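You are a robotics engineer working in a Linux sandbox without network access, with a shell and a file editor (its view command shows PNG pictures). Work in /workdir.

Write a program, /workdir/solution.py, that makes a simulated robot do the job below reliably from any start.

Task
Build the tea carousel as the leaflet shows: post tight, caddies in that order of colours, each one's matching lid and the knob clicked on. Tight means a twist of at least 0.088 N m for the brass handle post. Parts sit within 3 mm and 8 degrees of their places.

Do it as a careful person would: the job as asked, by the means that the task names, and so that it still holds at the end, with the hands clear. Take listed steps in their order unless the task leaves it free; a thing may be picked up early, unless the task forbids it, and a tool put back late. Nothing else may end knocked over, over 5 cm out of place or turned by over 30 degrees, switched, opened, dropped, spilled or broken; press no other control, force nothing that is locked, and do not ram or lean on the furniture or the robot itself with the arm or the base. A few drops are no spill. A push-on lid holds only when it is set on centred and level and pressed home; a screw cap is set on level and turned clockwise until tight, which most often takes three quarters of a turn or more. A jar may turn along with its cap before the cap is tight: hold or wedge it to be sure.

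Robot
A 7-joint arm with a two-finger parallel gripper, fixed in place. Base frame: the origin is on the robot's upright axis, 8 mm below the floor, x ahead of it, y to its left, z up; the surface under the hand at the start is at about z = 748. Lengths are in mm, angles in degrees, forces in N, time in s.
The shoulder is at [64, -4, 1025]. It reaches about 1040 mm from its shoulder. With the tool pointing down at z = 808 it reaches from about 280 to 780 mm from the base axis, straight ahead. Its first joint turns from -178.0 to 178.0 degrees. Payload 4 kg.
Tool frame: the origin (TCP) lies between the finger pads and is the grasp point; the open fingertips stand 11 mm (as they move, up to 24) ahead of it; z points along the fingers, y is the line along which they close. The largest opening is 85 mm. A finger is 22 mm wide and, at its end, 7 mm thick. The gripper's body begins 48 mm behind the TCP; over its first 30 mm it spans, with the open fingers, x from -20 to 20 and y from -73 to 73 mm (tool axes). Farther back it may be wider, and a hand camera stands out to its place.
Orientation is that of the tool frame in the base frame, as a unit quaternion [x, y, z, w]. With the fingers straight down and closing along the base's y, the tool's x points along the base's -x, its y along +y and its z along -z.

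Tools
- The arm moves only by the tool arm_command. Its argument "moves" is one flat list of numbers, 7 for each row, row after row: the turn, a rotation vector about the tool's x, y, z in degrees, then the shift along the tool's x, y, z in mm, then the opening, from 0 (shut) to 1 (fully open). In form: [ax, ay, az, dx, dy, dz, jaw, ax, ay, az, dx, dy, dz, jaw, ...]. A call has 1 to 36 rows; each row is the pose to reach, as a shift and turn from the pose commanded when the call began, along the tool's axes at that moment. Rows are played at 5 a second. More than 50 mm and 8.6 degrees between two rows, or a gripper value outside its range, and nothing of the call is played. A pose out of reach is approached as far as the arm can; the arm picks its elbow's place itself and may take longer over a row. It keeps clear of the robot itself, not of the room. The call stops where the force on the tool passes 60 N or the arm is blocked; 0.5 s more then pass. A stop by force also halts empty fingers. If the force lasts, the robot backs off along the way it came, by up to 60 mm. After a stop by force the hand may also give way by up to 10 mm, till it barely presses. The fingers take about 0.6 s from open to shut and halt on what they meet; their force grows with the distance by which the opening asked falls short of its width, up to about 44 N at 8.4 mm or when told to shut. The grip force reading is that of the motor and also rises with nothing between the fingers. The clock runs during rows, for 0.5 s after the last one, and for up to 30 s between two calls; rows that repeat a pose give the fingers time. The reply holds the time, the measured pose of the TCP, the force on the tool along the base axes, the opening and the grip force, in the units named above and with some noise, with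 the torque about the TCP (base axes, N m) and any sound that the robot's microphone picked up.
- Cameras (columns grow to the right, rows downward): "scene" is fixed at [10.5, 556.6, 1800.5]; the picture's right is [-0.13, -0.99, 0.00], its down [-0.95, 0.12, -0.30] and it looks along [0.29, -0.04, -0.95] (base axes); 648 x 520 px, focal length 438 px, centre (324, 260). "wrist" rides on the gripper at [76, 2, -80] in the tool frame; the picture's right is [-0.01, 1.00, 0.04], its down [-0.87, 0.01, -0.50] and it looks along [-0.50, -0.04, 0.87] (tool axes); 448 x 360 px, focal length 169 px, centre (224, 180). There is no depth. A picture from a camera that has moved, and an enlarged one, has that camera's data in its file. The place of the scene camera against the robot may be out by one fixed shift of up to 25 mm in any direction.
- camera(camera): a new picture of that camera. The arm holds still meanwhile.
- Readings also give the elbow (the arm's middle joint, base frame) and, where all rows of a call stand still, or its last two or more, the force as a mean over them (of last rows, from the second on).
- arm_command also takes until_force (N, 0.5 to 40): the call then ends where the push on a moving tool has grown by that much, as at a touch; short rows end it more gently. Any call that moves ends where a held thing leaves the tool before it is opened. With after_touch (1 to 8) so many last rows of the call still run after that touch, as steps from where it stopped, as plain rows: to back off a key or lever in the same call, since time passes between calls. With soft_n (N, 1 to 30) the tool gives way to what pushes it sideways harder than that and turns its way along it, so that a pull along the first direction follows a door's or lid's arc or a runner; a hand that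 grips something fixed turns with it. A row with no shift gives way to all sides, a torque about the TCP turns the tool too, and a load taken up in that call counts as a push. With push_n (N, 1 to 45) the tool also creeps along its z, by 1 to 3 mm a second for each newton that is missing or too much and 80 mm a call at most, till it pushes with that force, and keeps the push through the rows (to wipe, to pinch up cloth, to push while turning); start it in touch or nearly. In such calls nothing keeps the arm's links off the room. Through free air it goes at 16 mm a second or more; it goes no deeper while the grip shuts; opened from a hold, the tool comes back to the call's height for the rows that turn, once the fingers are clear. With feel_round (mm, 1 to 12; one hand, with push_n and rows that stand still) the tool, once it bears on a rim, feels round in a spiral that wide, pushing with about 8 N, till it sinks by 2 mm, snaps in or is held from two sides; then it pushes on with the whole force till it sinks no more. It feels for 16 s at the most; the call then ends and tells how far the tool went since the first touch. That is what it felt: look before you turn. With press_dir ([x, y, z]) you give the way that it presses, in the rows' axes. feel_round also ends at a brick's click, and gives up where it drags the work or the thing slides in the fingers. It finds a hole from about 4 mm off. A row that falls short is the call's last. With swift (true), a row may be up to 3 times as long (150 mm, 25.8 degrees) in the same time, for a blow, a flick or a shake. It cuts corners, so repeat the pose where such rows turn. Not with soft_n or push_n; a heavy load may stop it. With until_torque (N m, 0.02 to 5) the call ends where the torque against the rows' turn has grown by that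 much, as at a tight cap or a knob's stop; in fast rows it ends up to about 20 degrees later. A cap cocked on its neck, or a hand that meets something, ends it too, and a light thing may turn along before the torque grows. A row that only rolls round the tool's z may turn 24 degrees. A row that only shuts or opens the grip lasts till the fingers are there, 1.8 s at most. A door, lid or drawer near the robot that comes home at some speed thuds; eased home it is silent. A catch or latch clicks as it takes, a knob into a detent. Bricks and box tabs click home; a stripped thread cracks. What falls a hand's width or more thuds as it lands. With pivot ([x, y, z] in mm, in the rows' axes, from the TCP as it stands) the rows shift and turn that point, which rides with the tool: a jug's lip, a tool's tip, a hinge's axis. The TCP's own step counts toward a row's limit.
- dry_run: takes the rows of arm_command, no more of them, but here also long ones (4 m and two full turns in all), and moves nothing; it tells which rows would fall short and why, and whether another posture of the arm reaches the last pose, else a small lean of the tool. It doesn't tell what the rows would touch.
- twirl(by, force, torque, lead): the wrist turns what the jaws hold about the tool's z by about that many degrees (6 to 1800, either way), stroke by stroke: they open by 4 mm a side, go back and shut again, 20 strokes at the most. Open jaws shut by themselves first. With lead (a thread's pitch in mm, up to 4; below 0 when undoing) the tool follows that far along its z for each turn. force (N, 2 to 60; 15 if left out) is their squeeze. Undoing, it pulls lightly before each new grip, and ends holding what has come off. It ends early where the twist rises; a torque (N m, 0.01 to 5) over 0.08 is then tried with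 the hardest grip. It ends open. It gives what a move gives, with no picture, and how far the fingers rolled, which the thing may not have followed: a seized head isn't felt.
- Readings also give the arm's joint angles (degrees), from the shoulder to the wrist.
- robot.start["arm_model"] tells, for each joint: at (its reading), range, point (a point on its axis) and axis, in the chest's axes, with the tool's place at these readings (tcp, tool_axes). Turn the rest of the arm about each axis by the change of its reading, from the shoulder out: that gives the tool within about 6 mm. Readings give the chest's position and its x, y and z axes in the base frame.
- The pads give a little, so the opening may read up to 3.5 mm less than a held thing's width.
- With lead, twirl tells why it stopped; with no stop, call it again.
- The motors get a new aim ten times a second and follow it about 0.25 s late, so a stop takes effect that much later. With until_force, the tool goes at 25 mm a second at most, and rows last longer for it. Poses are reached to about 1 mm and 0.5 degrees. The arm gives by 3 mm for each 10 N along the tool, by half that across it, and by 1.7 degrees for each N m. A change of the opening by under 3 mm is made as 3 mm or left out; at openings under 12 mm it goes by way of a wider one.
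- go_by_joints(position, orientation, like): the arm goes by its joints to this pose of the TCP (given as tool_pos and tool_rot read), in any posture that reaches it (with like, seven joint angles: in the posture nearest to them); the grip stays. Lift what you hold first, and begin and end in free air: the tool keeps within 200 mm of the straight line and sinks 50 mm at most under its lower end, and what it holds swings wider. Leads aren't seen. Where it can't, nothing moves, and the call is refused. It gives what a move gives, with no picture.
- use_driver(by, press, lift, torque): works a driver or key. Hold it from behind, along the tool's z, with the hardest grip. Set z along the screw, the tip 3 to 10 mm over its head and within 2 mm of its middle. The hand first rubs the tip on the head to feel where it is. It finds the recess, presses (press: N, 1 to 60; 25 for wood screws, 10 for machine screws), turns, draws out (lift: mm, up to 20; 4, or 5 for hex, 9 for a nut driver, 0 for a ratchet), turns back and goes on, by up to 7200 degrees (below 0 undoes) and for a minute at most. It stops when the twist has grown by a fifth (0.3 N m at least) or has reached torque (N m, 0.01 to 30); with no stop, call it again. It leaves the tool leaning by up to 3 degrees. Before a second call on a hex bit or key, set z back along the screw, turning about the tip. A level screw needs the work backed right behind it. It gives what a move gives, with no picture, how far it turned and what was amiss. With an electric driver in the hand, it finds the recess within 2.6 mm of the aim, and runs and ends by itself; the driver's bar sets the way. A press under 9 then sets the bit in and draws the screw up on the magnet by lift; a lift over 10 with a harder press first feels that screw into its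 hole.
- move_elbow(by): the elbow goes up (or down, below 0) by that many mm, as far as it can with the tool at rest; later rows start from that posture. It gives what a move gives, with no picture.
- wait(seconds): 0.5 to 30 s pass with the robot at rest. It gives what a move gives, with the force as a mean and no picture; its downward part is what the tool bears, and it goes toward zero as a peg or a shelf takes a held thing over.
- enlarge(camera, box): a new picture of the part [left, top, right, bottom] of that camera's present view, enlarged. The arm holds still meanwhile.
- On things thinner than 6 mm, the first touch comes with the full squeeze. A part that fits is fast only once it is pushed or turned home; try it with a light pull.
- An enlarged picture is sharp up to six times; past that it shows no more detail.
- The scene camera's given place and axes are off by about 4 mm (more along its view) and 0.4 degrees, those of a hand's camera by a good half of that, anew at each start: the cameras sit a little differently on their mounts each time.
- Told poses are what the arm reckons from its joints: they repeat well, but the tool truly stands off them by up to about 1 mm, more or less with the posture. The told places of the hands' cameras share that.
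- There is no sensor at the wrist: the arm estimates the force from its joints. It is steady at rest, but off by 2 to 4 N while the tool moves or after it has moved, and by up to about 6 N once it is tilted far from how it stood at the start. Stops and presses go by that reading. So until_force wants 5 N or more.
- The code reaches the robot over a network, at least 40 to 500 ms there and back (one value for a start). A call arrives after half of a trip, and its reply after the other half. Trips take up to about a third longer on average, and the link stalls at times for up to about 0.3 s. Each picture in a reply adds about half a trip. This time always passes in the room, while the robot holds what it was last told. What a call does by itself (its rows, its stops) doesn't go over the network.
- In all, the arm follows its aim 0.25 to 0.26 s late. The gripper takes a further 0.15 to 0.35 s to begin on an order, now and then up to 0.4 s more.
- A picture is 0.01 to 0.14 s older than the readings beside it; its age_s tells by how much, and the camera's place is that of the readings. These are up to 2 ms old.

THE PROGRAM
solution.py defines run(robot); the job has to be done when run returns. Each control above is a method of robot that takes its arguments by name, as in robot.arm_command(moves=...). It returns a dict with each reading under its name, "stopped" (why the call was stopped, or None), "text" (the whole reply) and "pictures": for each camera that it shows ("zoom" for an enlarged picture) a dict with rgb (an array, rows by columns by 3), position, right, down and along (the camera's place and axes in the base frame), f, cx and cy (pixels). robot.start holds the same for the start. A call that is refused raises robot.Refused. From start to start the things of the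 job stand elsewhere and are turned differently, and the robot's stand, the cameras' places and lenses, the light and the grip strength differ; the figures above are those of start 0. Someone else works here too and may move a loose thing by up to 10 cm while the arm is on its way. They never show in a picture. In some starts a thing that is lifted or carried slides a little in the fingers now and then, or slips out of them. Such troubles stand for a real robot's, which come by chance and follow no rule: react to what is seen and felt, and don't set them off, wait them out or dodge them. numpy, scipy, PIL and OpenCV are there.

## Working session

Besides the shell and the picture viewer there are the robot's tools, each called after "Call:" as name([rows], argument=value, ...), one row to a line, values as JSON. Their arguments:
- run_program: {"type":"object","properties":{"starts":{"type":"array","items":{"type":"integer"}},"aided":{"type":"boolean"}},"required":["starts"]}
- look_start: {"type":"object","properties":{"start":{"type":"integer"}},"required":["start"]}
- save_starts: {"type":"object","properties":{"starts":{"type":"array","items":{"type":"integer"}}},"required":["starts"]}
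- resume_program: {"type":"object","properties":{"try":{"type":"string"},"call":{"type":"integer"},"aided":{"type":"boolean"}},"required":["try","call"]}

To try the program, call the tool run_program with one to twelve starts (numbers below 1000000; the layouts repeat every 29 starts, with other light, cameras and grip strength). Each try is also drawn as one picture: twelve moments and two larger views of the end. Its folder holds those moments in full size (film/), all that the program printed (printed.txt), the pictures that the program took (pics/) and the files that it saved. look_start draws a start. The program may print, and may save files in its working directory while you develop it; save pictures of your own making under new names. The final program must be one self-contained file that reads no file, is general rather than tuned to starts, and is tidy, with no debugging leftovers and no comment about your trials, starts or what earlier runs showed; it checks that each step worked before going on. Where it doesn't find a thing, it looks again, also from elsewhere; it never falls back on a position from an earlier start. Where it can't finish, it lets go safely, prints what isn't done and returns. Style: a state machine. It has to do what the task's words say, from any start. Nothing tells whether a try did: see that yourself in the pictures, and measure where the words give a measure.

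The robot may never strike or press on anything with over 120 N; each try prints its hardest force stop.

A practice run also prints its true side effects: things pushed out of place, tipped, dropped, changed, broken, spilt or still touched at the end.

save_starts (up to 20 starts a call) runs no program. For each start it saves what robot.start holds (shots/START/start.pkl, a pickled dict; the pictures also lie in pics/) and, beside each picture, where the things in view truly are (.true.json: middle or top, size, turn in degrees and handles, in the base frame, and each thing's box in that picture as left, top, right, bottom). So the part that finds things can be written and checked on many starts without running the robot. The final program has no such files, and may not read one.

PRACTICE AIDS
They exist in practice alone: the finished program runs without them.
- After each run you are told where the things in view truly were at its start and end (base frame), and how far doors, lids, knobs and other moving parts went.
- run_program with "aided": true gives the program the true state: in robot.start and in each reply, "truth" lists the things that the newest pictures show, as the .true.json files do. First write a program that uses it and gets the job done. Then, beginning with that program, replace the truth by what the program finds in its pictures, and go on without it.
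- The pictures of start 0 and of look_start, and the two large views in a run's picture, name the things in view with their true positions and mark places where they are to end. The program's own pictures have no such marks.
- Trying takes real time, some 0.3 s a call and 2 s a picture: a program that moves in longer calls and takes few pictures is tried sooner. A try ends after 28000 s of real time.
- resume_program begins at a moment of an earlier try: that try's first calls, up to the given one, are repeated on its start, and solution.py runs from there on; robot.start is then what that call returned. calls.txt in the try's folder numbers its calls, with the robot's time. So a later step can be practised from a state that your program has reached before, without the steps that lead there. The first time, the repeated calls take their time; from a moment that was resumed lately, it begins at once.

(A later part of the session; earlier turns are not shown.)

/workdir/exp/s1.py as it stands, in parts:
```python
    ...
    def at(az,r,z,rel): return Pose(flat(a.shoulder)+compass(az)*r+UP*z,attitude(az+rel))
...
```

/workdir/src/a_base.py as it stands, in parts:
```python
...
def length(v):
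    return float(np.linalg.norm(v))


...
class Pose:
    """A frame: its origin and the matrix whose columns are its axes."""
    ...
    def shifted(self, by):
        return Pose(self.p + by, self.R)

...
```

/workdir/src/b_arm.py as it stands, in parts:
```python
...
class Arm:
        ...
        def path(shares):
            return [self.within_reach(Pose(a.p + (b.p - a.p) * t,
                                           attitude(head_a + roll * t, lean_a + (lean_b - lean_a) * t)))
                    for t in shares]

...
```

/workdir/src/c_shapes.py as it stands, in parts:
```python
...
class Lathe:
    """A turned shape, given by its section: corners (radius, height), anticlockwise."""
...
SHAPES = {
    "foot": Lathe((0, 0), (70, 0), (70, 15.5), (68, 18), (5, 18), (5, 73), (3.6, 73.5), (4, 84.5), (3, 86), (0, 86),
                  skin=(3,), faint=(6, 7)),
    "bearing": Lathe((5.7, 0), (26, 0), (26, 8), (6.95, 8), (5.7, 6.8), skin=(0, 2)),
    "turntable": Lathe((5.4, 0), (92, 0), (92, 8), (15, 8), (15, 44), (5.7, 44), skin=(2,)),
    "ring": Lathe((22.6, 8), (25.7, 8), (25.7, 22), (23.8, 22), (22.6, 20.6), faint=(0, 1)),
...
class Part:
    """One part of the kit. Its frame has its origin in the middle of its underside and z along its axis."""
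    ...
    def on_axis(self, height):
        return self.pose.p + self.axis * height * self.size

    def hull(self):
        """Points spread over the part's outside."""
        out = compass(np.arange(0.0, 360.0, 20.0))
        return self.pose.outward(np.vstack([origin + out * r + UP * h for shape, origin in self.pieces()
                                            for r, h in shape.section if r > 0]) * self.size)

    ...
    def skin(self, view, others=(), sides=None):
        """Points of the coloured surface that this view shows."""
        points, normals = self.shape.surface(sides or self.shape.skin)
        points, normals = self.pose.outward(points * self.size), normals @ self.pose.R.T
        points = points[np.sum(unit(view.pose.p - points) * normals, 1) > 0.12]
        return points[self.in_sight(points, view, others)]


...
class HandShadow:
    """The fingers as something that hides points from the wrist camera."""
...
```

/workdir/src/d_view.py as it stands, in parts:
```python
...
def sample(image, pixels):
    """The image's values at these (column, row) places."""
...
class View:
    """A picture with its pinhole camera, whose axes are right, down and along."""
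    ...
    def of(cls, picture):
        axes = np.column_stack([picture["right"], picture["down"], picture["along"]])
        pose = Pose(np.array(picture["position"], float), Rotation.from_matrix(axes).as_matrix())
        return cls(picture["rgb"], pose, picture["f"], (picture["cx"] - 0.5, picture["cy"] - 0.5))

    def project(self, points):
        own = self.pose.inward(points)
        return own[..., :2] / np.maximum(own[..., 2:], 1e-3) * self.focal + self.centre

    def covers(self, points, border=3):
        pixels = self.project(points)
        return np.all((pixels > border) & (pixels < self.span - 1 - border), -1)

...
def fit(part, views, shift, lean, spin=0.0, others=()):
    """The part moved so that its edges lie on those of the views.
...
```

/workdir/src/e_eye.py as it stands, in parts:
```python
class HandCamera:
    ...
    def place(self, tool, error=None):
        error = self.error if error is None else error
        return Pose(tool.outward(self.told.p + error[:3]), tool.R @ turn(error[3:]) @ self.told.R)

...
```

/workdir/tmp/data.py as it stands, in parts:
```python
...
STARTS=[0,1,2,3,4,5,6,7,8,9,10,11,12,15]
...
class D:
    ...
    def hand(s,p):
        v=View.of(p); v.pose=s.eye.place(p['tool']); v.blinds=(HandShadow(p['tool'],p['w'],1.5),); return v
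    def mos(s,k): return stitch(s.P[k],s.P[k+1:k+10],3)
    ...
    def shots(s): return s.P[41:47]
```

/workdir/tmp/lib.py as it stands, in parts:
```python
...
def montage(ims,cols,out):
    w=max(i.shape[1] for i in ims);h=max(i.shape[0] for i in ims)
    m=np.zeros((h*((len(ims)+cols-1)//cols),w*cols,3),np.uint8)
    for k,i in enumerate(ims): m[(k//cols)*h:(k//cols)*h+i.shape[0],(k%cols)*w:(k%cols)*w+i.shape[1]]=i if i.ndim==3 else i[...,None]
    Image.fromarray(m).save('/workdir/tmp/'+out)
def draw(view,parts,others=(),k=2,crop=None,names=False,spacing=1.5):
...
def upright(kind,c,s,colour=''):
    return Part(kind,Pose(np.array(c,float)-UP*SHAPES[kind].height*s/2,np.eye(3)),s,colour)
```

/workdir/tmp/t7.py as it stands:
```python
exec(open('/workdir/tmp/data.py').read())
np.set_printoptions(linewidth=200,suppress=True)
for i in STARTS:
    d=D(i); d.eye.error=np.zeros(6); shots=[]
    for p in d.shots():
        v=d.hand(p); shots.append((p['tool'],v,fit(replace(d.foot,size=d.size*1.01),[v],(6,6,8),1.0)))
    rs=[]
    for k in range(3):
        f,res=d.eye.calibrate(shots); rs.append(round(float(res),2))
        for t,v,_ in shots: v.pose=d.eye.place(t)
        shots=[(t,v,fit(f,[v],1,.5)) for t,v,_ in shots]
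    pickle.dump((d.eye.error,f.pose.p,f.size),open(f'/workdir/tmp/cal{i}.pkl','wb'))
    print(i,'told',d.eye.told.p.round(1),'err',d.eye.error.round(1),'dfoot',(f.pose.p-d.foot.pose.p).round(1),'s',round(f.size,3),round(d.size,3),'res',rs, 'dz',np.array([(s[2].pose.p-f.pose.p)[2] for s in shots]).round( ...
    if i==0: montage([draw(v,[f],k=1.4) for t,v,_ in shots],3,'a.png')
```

View /workdir/tmp/a.png

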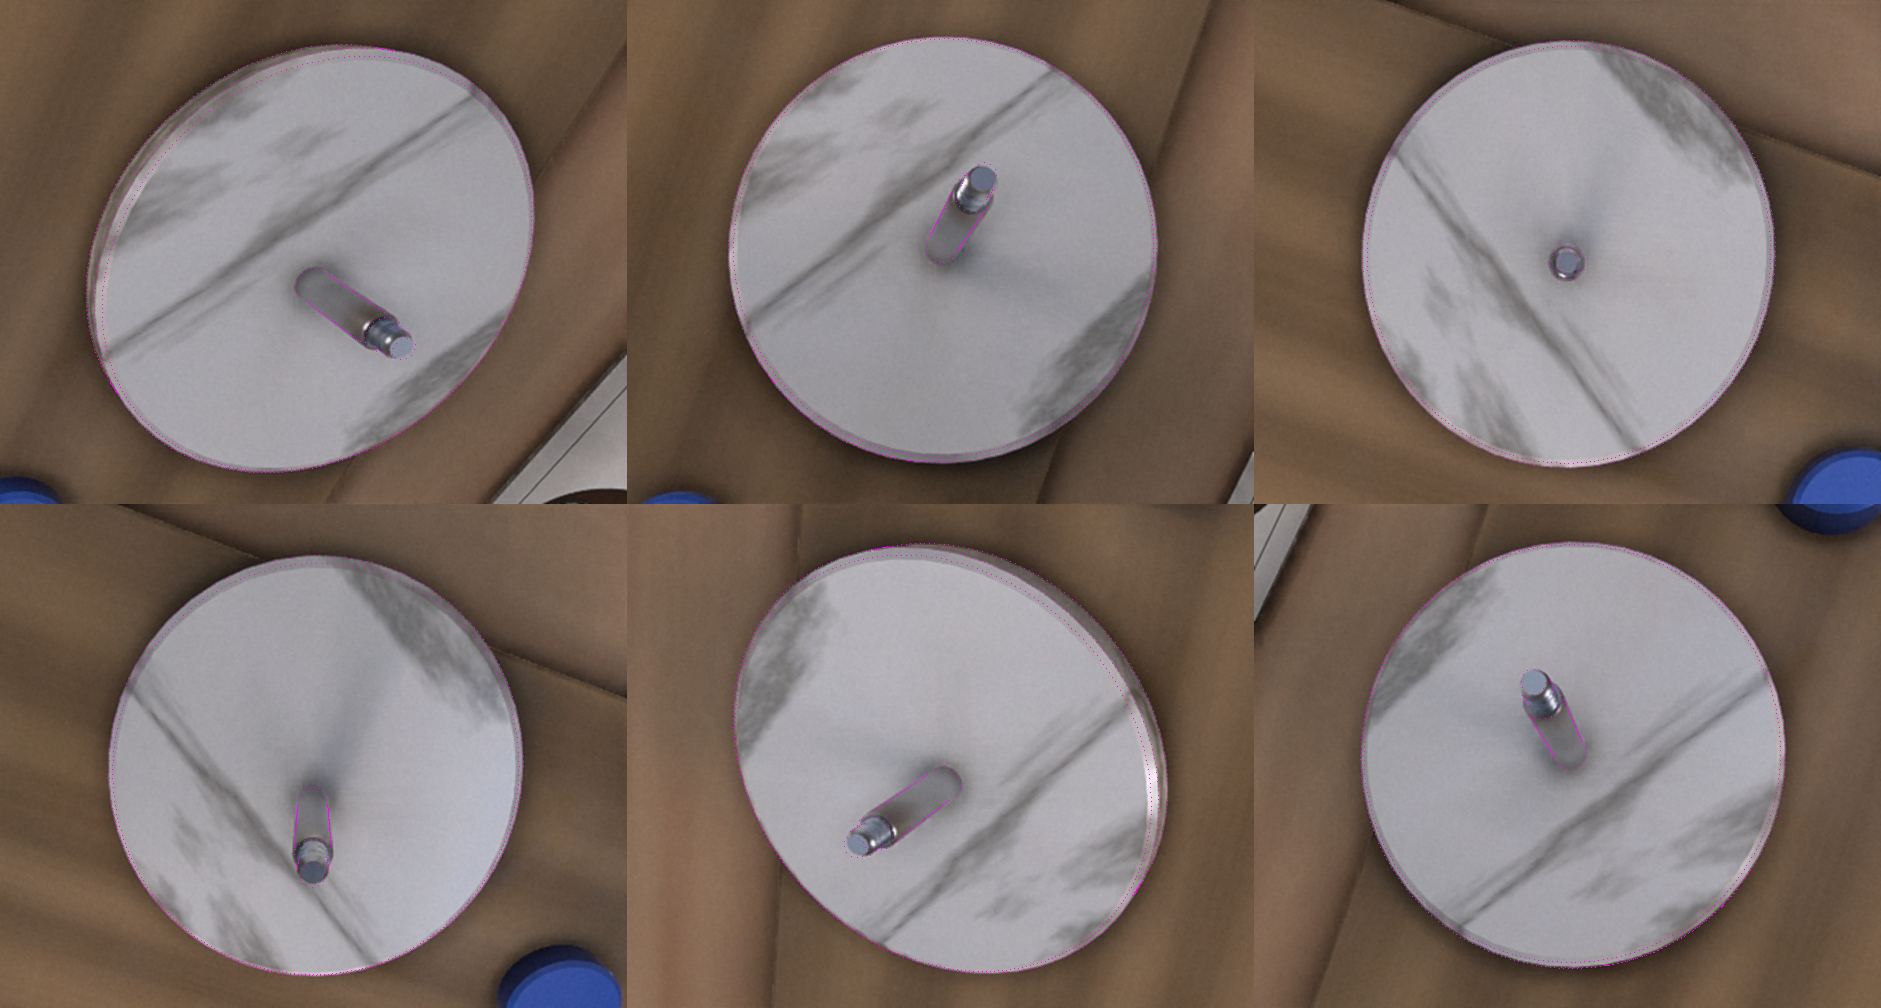

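```bash
cd /workdir && cat > tmp/t8.py <<'E'
exec(open('/workdir/tmp/data.py').read())
S=[]
for i in (0,3,6,8,11,12):
    d=D(i); f=Part('foot',Pose(d.cp,np.eye(3)),d.cs)
    for p in d.shots():
        v=d.hand(p); S.append((v,fit(f,[v],.7,.3)))
def ev(ri,ho,rs=5,h1=73,rt=4,ht=84.5,rc=3):
    SHAPES['foot']=Lathe((0, 0), (70, 0), (70, ho), (ri, 18), (rs, 18), (rs, h1), (3.6, h1+.5), (rt, ht), (rc, 86), (0, 86),skin=(3,), faint=(6, 7))
    return round(np.mean([fit(f,[v],.15,.1).quality for v,f in S]),3)
for ri in (66.5,66.8,67,67.3): print(ri,[ev(ri,ho) for ho in (14.5,15,15.5)])
print([ev(67,15,rs=r) for r in (4.8,5,5.2,5.5)],[ev(67,15,h1=r) for r in (70,71,72,73,74)],[ev(67,15,rc=r) for r in (2.8,3,3.2)])
E
python3 tmp/t8.py | sed 's/np.float64//g'
```

```text
66.5 [(0.503), (0.544), (0.549)]
66.8 [(0.606), (0.645), (0.642)]
67 [(0.612), (0.659), (0.661)]
67.3 [(0.536), (0.58), (0.592)]
[(0.64), (0.659), (0.682), (0.687)] [(0.653), (0.656), (0.659), (0.659), (0.657)] [(0.657), (0.659), (0.657)]
```

```bash
cd /workdir && sed -i '/^for ri in/,$d' tmp/t8.py && cat >> tmp/t8.py <<'E'
print([ev(67,15.2,rs=r) for r in (5.3,5.4,5.5,5.6)],[ev(67,15.2,5.4,h1=r) for r in (70,71,72,73,74)],[ev(67,15.2,5.4,rt=r) for r in (3.8,4,4.2,4.4)])
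ev(67,15.2,5.4)
ims=[]
for v,f in S[1:36:2][:8]:
    im=draw(v,[f],k=4,spacing=1); c=((v.project(f.on_axis(58))+.5)*4).astype(int); ims.append(im[max(c[1]-220,0):c[1]+220,c[0]-220:c[0]+220])
montage(ims,4,'a.png')
E
python3 tmp/t8.py | sed 's/np.float64//g'
```

```text
[(0.695), (0.698), (0.692), (0.681)] [(0.698), (0.698), (0.698), (0.698), (0.697)] [(0.697), (0.698), (0.697), (0.696)]
```

View /workdir/tmp/a.png

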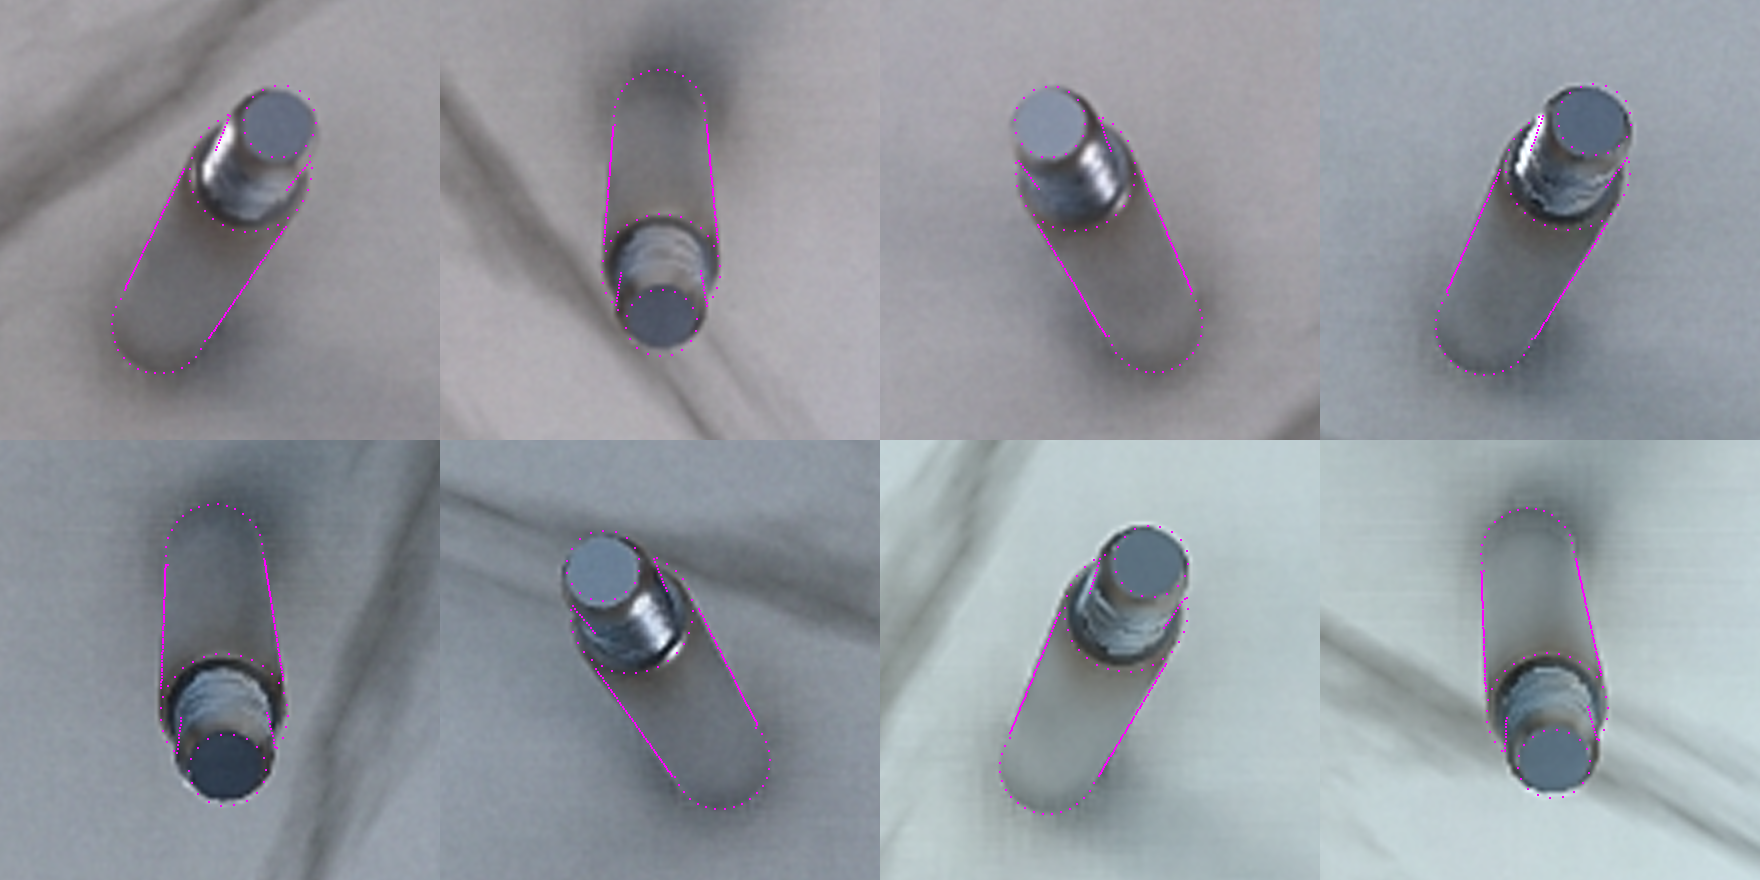

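```bash
cd /workdir && python3 - <<'E'
s=open('src/c_shapes.py').read()
s=s.replace('''(70, 15.5), (68, 18), (5, 18), (5, 73), (3.6, 73.5), (4, 84.5), (3, 86), (0, 86),
                  skin''','''(70, 15.2), (67, 18), (5.4, 18), (5.15, 73), (3.7, 73.5), (4, 84.5), (3, 86),
                  (0, 86), skin''')
open('src/c_shapes.py','w').write(s)
E
sed -i 's/size=d.size\*1.01),\[v\],(6,6,8),1.0)/size=d.size*1.02),[v],(6,6,10),1.0)/; s/fit(f,\[v\],1,.5)/fit(f,[v],2,1)/' tmp/t7.py; time python3 tmp/t7.py
```

```text
0 told [ 74.8   3.5 -80.1] err [ 1.5 -1.6 -4.7 -0.1 -0.2 -0.5] dfoot [-0.6  0.2  2. ] s 0.944 0.941 res [0.2, 0.19, 0.19] dz [ 0.   0.4 -0.2  0.1 -0.4 -0.3]
1 told [ 78.3   4.9 -84.9] err [ 2.  -5.1 -0.1 -0.1 -0.1 -0.1] dfoot [-0.5 -0.   2.2] s 1.058 1.056 res [0.17, 0.17, 0.17] dz [-0.2 -0.2  0.2  0.1 -0.1 -0.1]
2 told [ 79.    2.9 -83.1] err [ 1.2  0.2  1.2 -0.2  0.  -0.1] dfoot [-0.4  0.2  1.2] s 0.942 0.941 res [0.2, 0.19, 0.19] dz [ 0.5 -0.1  0.3 -0.2 -0.1 -0.3]
3 told [ 83.1   3.7 -86.3] err [ 1.2 -0.6 -0.2  0.   0.1  0.1] dfoot [-0.2 -0.   1.4] s 0.957 0.957 res [0.2, 0.2, 0.19] dz [ 0.2 -0.3  0.3 -0.3  0.4 -0.2]
4 told [ 79.6   2.9 -80.3] err [ 0.7 -2.3 -1.7 -0.1 -0.1 -0. ] dfoot [-0.1  0.5  1.2] s 1.033 1.031 res [0.18, 0.18, 0.18] dz [ 0.3  0.1  0.  -0.2 -0.1 -0. ]
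5 told [ 72.5  -2.2 -81. ] err [-0.7 -3.2  2.5 -0.2  0.3 -0.1] dfoot [-0.3  0.1  1.6] s 0.93 0.935 res [0.19, 0.18, 0.18] dz [ 0.3 -0.1  0.6 -0.4  0.2 -0.2]
6 told [ 72.1  -3.1 -80.3] err [ 2.5 -1.9 -1.2  0.1  0.1 -0.3] dfoot [0.6 0.3 2. ] s 0.937 0.935 res [0.15, 0.15, 0.15] dz [-0.1  0.1 -0.2 -0.  -0.   0. ]
7 told [ 81.6   5.6 -85.2] err [ 0.  -4.  -3.8 -0.1  0.3 -0. ] dfoot [ 0.5 -0.8  2.6] s 0.992 0.985 res [0.27, 0.26, 0.26] dz [-0.6  0.9 -0.9  0.4 -1.   0.4]
8 told [ 81.7   6.2 -81.4] err [-2.9 -1.4 -0.6  0.  -0.   0. ] dfoot [0.1 0.  2.2] s 1.014 1.009 res [0.17, 0.16, 0.16] dz [-0.1  0.6 -0.3  0.  -0.4 -0.2]
9 told [ 75.1  -0.6 -83.9] err [ 1.6 -2.2 -3.8 -0.   0.2 -0.1] dfoot [-0.5  0.5  1.3] s 0.954 0.957 res [0.21, 0.2, 0.2] dz [ 0.2  0.1  0.7 -0.4  0.3 -0.5]
10 told [ 76.1   0.8 -79.9] err [ 2.4 -5.3  0.8  0.3  0.1  0. ] dfoot [-0.   0.2  1.4] s 0.938 0.941 res [0.16, 0.16, 0.16] dz [ 0.4 -0.2  0.6 -0.3  0.2 -0.3]
11 told [ 73.8  -3.5 -81.8] err [ 2.1 -0.5 -2.5  0.1 -0.3  0. ] dfoot [0.1 1.4 0.9] s 0.951 0.951 res [0.13, 0.13, 0.13] dz [ 0.  -0.1  0.4 -0.3  0.1 -0.1]
12 told [ 79.1  -0.9 -85.7] err [-1.8 -4.   1.3 -0.2 -0.1 -0.2] dfoot [-0.7  0.3  1.8] s 1.028 1.028 res [0.23, 0.22, 0.22] dz [-0.1  0.6 -0.3  0.3 -0.5 -0.5]
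15 told [ 83.7   0.8 -85.6] err [-0.8 -5.7  0.4  0.  -0.   0.3] dfoot [-0.1  0.3  2.4] s 1.082 1.077 res [0.26, 0.25, 0.25] dz [-0.1  0.8 -0.3  0.1 -0.3 -0.4]
real	0m54.495s
user	1m34.892s
sys	0m0.690s
```

```bash
cd /workdir && cat >> tmp/data.py <<'E'
np.set_printoptions(linewidth=200,suppress=True)
def cached(i):
    f=f'/workdir/tmp/d{i}.pkl'
    if not os.path.exists(f):
        d=D(i); m=[d.mos(k) for k in (1,11,21,31,47) if k<len(d.P)]
        for x in m: x['rgb']=np.clip(x['rgb']+.5,0,255).astype('u1')
        v=View.of(m[0]); foot=Part('foot',Pose(d.cp,np.eye(3)),d.cs)
        g=max((fit(foot.at(foot.pose.shifted([a,b,0])),[v],(8,8,20),.3) for a in(-15,0,15) for b in (-15,0,15)),key=lambda p:p.quality); g=fit(g,[v],(3,3,12),.3)
        print(i,'scene shift',(foot.pose.p-g.pose.p).round(1),round(g.quality,2))
        m[0]['position']=m[0]['position']+foot.pose.p-g.pose.p
        pickle.dump((d.T,foot,m,[None]+[d.eye.place(x['tool']) for x in m[1:]]),open(f,'wb'))
    T,foot,m,ps=pickle.load(open(f,'rb'))
    def view(k):
        v=View.of(m[k])
        if k: v.pose=ps[k]; v.blinds=(HandShadow(m[k]['tool'],m[k]['w'],1.5),)
        return v
    return T,foot,view
E
cat > tmp/t9.py <<'E'
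exec(open('/workdir/tmp/data.py').read())
out=[]
for i in STARTS:
    T,foot,view=cached(i)
    parts=[upright(n.split()[-1],np.array(t['centre'])+[0,0,1.7],foot.size,n.split()[0] if ' ' in n else '') for n,t in T.items() if n.split()[-1] in('lid','caddy','knob','bearing') and t['tilt']<5]
    for k in range(4):
        v=view(k)
        for p in parts+[foot]:
            o=[q for q in parts if q is not p and length(q.middle-p.middle)<150]
            if not v.covers(p.hull()).all(): continue
            try: g=fit(p,[v],(2,2,1),.5,others=o)
            except Setback: continue
            s=g.skin(v,o)
            out.append((i,k,p.name,g.quality,g.pose.p-p.pose.p,sample(v.rgb,v.project(s))))
pickle.dump(out,open('/workdir/tmp/col.pkl','wb'))
for k in (0,2):
  for kind in ('lid','caddy','knob','bearing','foot'):
    o=[x for x in out if x[1]==k and x[2].endswith(kind)]
    print(k,kind,len(o),'q',np.percentile([x[3] for x in o],[0,10,50,100]).round(2),'err',np.percentile([length(x[4]) for x in o],[50,90,100]).round(1))
E
export OMP_NUM_THREADS=1 OPENBLAS_NUM_THREADS=1; time python3 tmp/t9.py
```

```text
0 scene shift [19.6  6.1 -4.1] 0.58
1 scene shift [-21.1  10.9  -1.7] 0.64
2 scene shift [14.6 13.9  0.7] 0.67
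3 scene shift [-12.8  20.   -4. ] 0.67
4 scene shift [ -4.9 -22.   -0. ] 0.6
5 scene shift [-26.4   7.  -14.3] 0.53
6 scene shift [17.8  2.5 -0.7] 0.67
7 scene shift [5.9 2.3 9.7] 0.69
8 scene shift [23.2 -1.4  5.8] 0.73
9 scene shift [-22.    6.9  -0.2] 0.65
10 scene shift [-10.4   1.5  -6.6] 0.59
11 scene shift [ 3.  20.4  2.1] 0.63
12 scene shift [-9.3 11.7  3.7] 0.66
15 scene shift [12.8 -1.3 -1.4] 0.7
0 lid 64 q [0.43 0.52 0.62 0.8 ] err [1.2 3.  5.4]
0 caddy 74 q [0.46 0.53 0.59 0.74] err [1.3 2.7 5.3]
0 knob 14 q [0.57 0.6  0.68 0.75] err [1.2 1.6 2.1]
0 bearing 13 q [0.59 0.6  0.65 0.79] err [1.9 2.4 4.7]
0 foot 14 q [0.54 0.58 0.65 0.73] err [0.  0.  0.1]
2 lid 61 q [0.4  0.42 0.58 0.75] err [1.2 2.2 3. ]
2 caddy 71 q [0.29 0.4  0.49 0.63] err [1.3 2.  2.6]
2 knob 8 q [0.36 0.46 0.55 0.62] err [1.3 1.6 2.1]Traceback (most recent call last):
  File "/workdir/tmp/t9.py", line 19, in <module>
    print(k,kind,len(o),'q',np.percentile([x[3] for x in o],[0,10,50,100]).round(2),'err',np.percentile([length(x[4]) for x in o],[50,90,100]).round(1))
                            ~~~~~~~~~~~~~^^^^^^^^^^^^^^^^^^^^^^^^^^^^^^^^^
    return _quantile_unchecked(
        a, q, axis, out, overwrite_input, method, keepdims, weights)
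    return _ureduce(a,
                    func=_quantile_ureduce_func,
    ...<5 lines>...
                    overwrite_input=overwrite_input,
                    method=method)
    r = func(a, **kwargs)
    result = _quantile(arr,
                       quantiles=q,
    ...<2 lines>...
                       out=out,
                       weights=wgt)
    slices_having_nans = np.isnan(arr[-1, ...])
                                  ~~~^^^^^^^^^
IndexError: index -1 is out of bounds for axis 0 with size 0

real	1m29.682s
user	1m31.594s
sys	0m3.582s
```

```bash
cd /workdir && cat > tmp/t10.py <<'E'
exec(open('/workdir/tmp/data.py').read())
out=pickle.load(open('/workdir/tmp/col.pkl','rb'))
W={(x[0],x[1]):np.percentile(x[5],65,axis=0) for x in out if x[2]=='foot' and len(x[5])>10}
for cam in (0,1):
  for n in sorted({x[2] for x in out},key=lambda n:n[::-1]):
    H=[]
    for x in out:
        if x[2]==n and (x[1]>0)==cam and (x[0],x[1]) in W and len(x[5])>15:
            c=(np.median(x[5],0)/W[x[0],x[1]]).astype('f4'); h=cv2.cvtColor(c[None,None],cv2.COLOR_RGB2HSV)[0,0]; h[0]=(h[0]+60)%360-60; H.append(h)
    H=np.percentile(H,[0,10,50,90,100],axis=0)*[1,100,100]
    print(cam,n.ljust(13),*H.T.round().astype(int))
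print([W[k].round() for k in W if k[1]==0])
E
python3 tmp/t10.py | sed 's/array//g; s/, dtype=float32//g'
```

```text
0 knob          [12 17 21 30 31] [31 32 37 47 49] [34 34 39 41 41]
0 red lid       [-12 -10  -1   3   4] [56 60 66 72 74] [79 80 85 90 90]
0 white lid     [-53 109 151 193 204] [0 1 1 3 3] [104 104 111 116 117]
0 blue lid      [217 217 220 222 224] [61 63 69 73 75] [80 82 87 93 94]
0 green lid     [134 137 143 152 158] [46 49 56 61 62] [61 62 69 71 74]
0 yellow lid    [41 43 48 49 50] [62 65 71 77 83] [102 105 110 115 119]
0 bearing       [200 203 208 214 216] [16 17 25 32 33] [ 58  64  73  88 107]
0 foot          [  3  13 158 295 298] [0 0 0 0 1] [98 98 99 99 99]
0 red caddy     [ 3  4  8 11 13] [69 70 73 76 79] [53 57 60 72 74]
0 white caddy   [30 31 34 36 41] [ 6 10 12 14 17] [ 66  67  81  98 100]
0 blue caddy    [222 223 225 230 237] [32 40 47 53 58] [36 40 53 56 60]
0 black caddy   [27 27 30 34 39] [29 34 38 40 45] [16 21 24 32 35]
0 green caddy   [ 94  95  99 121 125] [35 39 42 47 52] [36 38 43 54 58]
0 yellow caddy  [38 40 42 45 46] [68 69 77 81 88] [67 69 80 89 96]
1 knob          [17 19 24 30 33] [31 34 39 47 73] [28 36 38 41 43]
1 red lid       [-10  -4   0   6   7] [57 63 67 71 73] [77 81 84 91 91]
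1 white lid     [  1  13 148 205 228] [ 0  1  2  5 10] [101 104 111 116 117]
1 blue lid      [216 216 220 225 226] [56 62 67 74 76] [45 81 88 93 94]
1 green lid     [133 134 143 148 155] [49 51 59 62 68] [58 63 68 72 72]
1 yellow lid    [43 43 47 49 50] [61 67 75 83 88] [ 58 105 110 114 120]
1 bearing       [200 205 209 211 213] [16 18 21 25 30] [67 70 81 84 90]
1 foot          [-52  13 135 239 297] [0 0 0 1 1] [ 97  98  99  99 100]
1 red caddy     [-2  0  4  9 12] [71 72 77 80 85] [52 55 58 64 71]
1 white caddy   [23 28 35 42 43] [ 8  8 12 14 17] [50 64 76 89 95]
1 blue caddy    [215 218 224 225 228] [50 52 58 64 69] [38 42 50 54 57]
1 black caddy   [22 25 29 34 38] [24 26 29 37 47] [10 14 17 21 23]
1 green caddy   [ 95 106 120 127 136] [37 40 48 53 54] [27 34 40 44 46]
1 yellow caddy  [40 41 44 46 48] [61 71 80 86 92] [65 66 75 82 85]
[([183., 193., 201.]), ([162., 167., 161.]), ([175., 180., 178.]), ([173., 175., 181.]), ([183., 183., 166.]), ([159., 173., 175.]), ([192., 194., 192.]), ([159., 170., 168.]), ([164., 167., 167.]), ([230., 230., 230.]), ([213., 244., 247.]), ([178., 171., 185.]), ([195., 199., 181.]), ([163., 155., 157.])]
```

```bash
cd /workdir && cat > tmp/t11.py <<'E'
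exec(open('/workdir/tmp/data.py').read())
ims=[]
for i in STARTS:
    T,foot,view=cached(i)
    for n in('leaflet','board'):
        if n in T: print(i,n,{k:v for k,v in T[n].items() if k not in('name','box')},round(foot.size,3))
    if i in (0,3,7,10,11,15):
        v=view(4); ims.append(cv2.resize(v.rgb[:700].astype('u1'),None,fx=.46,fy=.46,interpolation=cv2.INTER_AREA))
montage(ims,3,'a.png')
E
python3 tmp/t11.py
```

```text
(no output)
```

View /workdir/tmp/a.png

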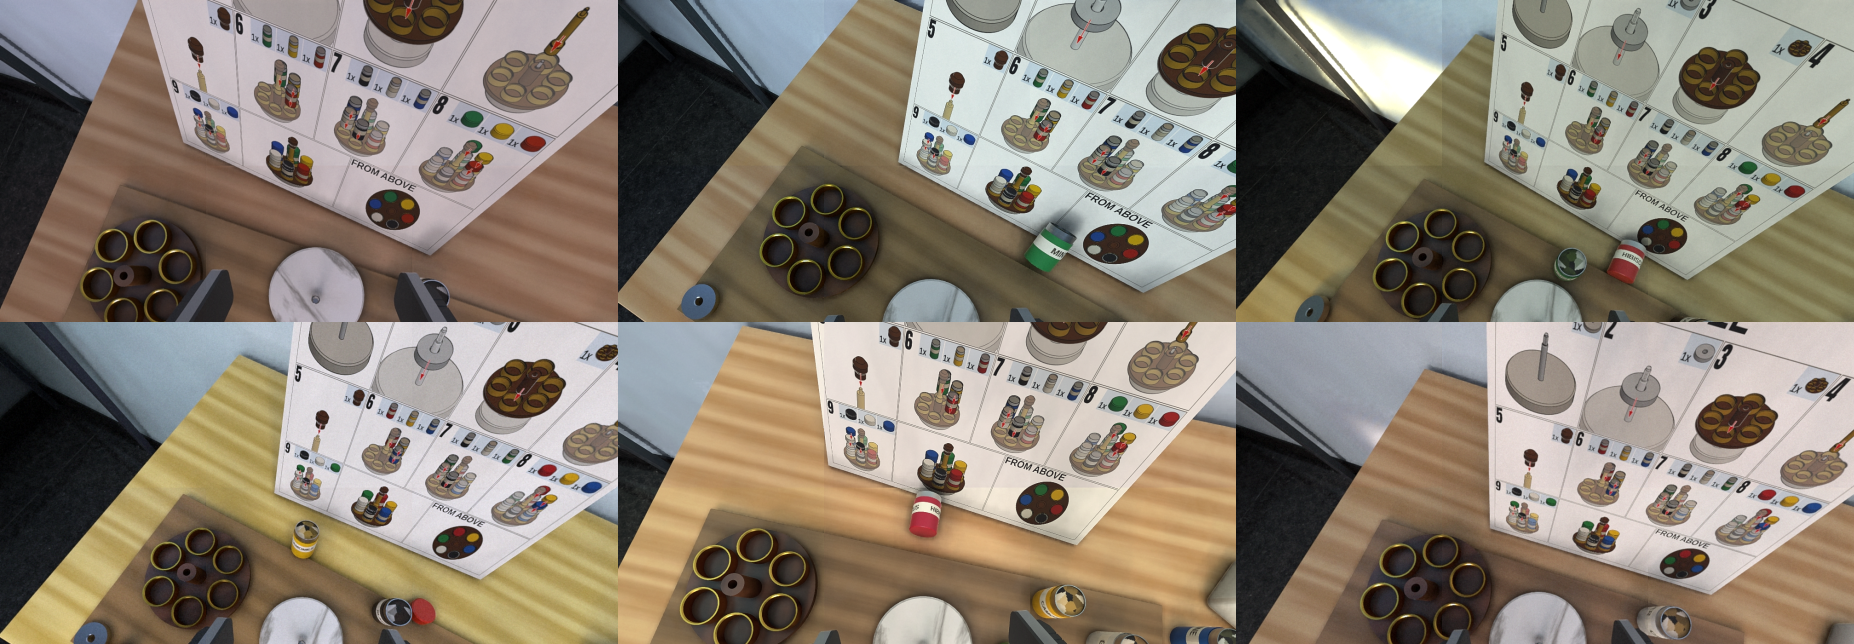

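```bash
cd /workdir && cat > tmp/t12.py <<'E'
exec(open('/workdir/tmp/data.py').read())
for i in (0,3,7,10,11,15):
    d=D(i); w=d.P[21]; G=[]
    for k,t in enumerate(d.P[22:31]):
        a=w['rgb'][k//3*120:k//3*120+120,int(k%3*149.33):int(k%3*149.33)+149].reshape(-1,3).mean(0); G.append(t['rgb'].reshape(-1,3).mean(0)/a)
    G=np.array(G); f=Part('foot',Pose(d.cp,np.eye(3)),d.cs)
    W=[np.percentile(sample(v.rgb,v.project(f.skin(v))),65,axis=0).round() for v in map(d.hand,d.shots()[:4]+[d.P[21]]) if len(f.skin(v))]
    print(i,G[:,1].round(2),(G[:,0]/G[:,2]).round(2),*W)
E
python3 tmp/t12.py
```

```text
0 [0.92 0.82 0.86 0.91 0.95 0.97 1.14 0.89 0.95] [1.02 0.97 0.98 1.01 0.97 1.   1.01 0.99 1.01] [163. 161. 166.] [155. 153. 158.] [174. 171. 176.] [169. 167. 173.] [188. 184. 194.]
3 [1.05 0.9  0.9  1.14 0.93 0.92 1.3  0.95 0.97] [0.99 1.04 1.04 0.99 1.03 1.01 1.   1.03 0.99] [154. 163. 172.] [155. 163. 173.] [159. 168. 178.] [145. 154. 163.] [164. 178. 181.]
7 [0.9  0.99 0.97 1.04 0.95 0.96 1.14 0.96 1.09] [0.95 0.92 0.92 0.95 0.93 0.94 0.93 0.93 0.94] [143. 156. 157.] [139. 152. 152.] [146. 159. 160.] [146. 159. 160.] [159. 169. 164.]
10 [1.04 0.78 0.85 0.97 0.88 0.81 1.36 0.89 0.81] [1.09 1.13 1.14 1.09 1.11 1.11 1.08 1.12 1.1 ] [177. 179. 170.] [179. 181. 170.] [187. 189. 179.] [162. 164. 154.] [205. 205. 214.]
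11 [0.76 0.77 0.89 0.86 0.74 0.78 0.89 0.78 0.8 ] [0.98 0.94 0.93 0.98 0.94 0.96 0.96 0.95 0.98] [187. 174. 184.] [162. 151. 159.] [198. 183. 193.] [160. 149. 157.] [212. 207. 204.]
15 [0.73 0.73 0.74 0.8  0.72 0.8  1.01 0.7  0.77] [1.   1.09 1.12 1.03 1.09 1.06 1.03 1.09 1.05] [161. 152. 153.] [167. 157. 159.] [175. 164. 166.] [167. 156. 157.] [209. 201. 205.]
```

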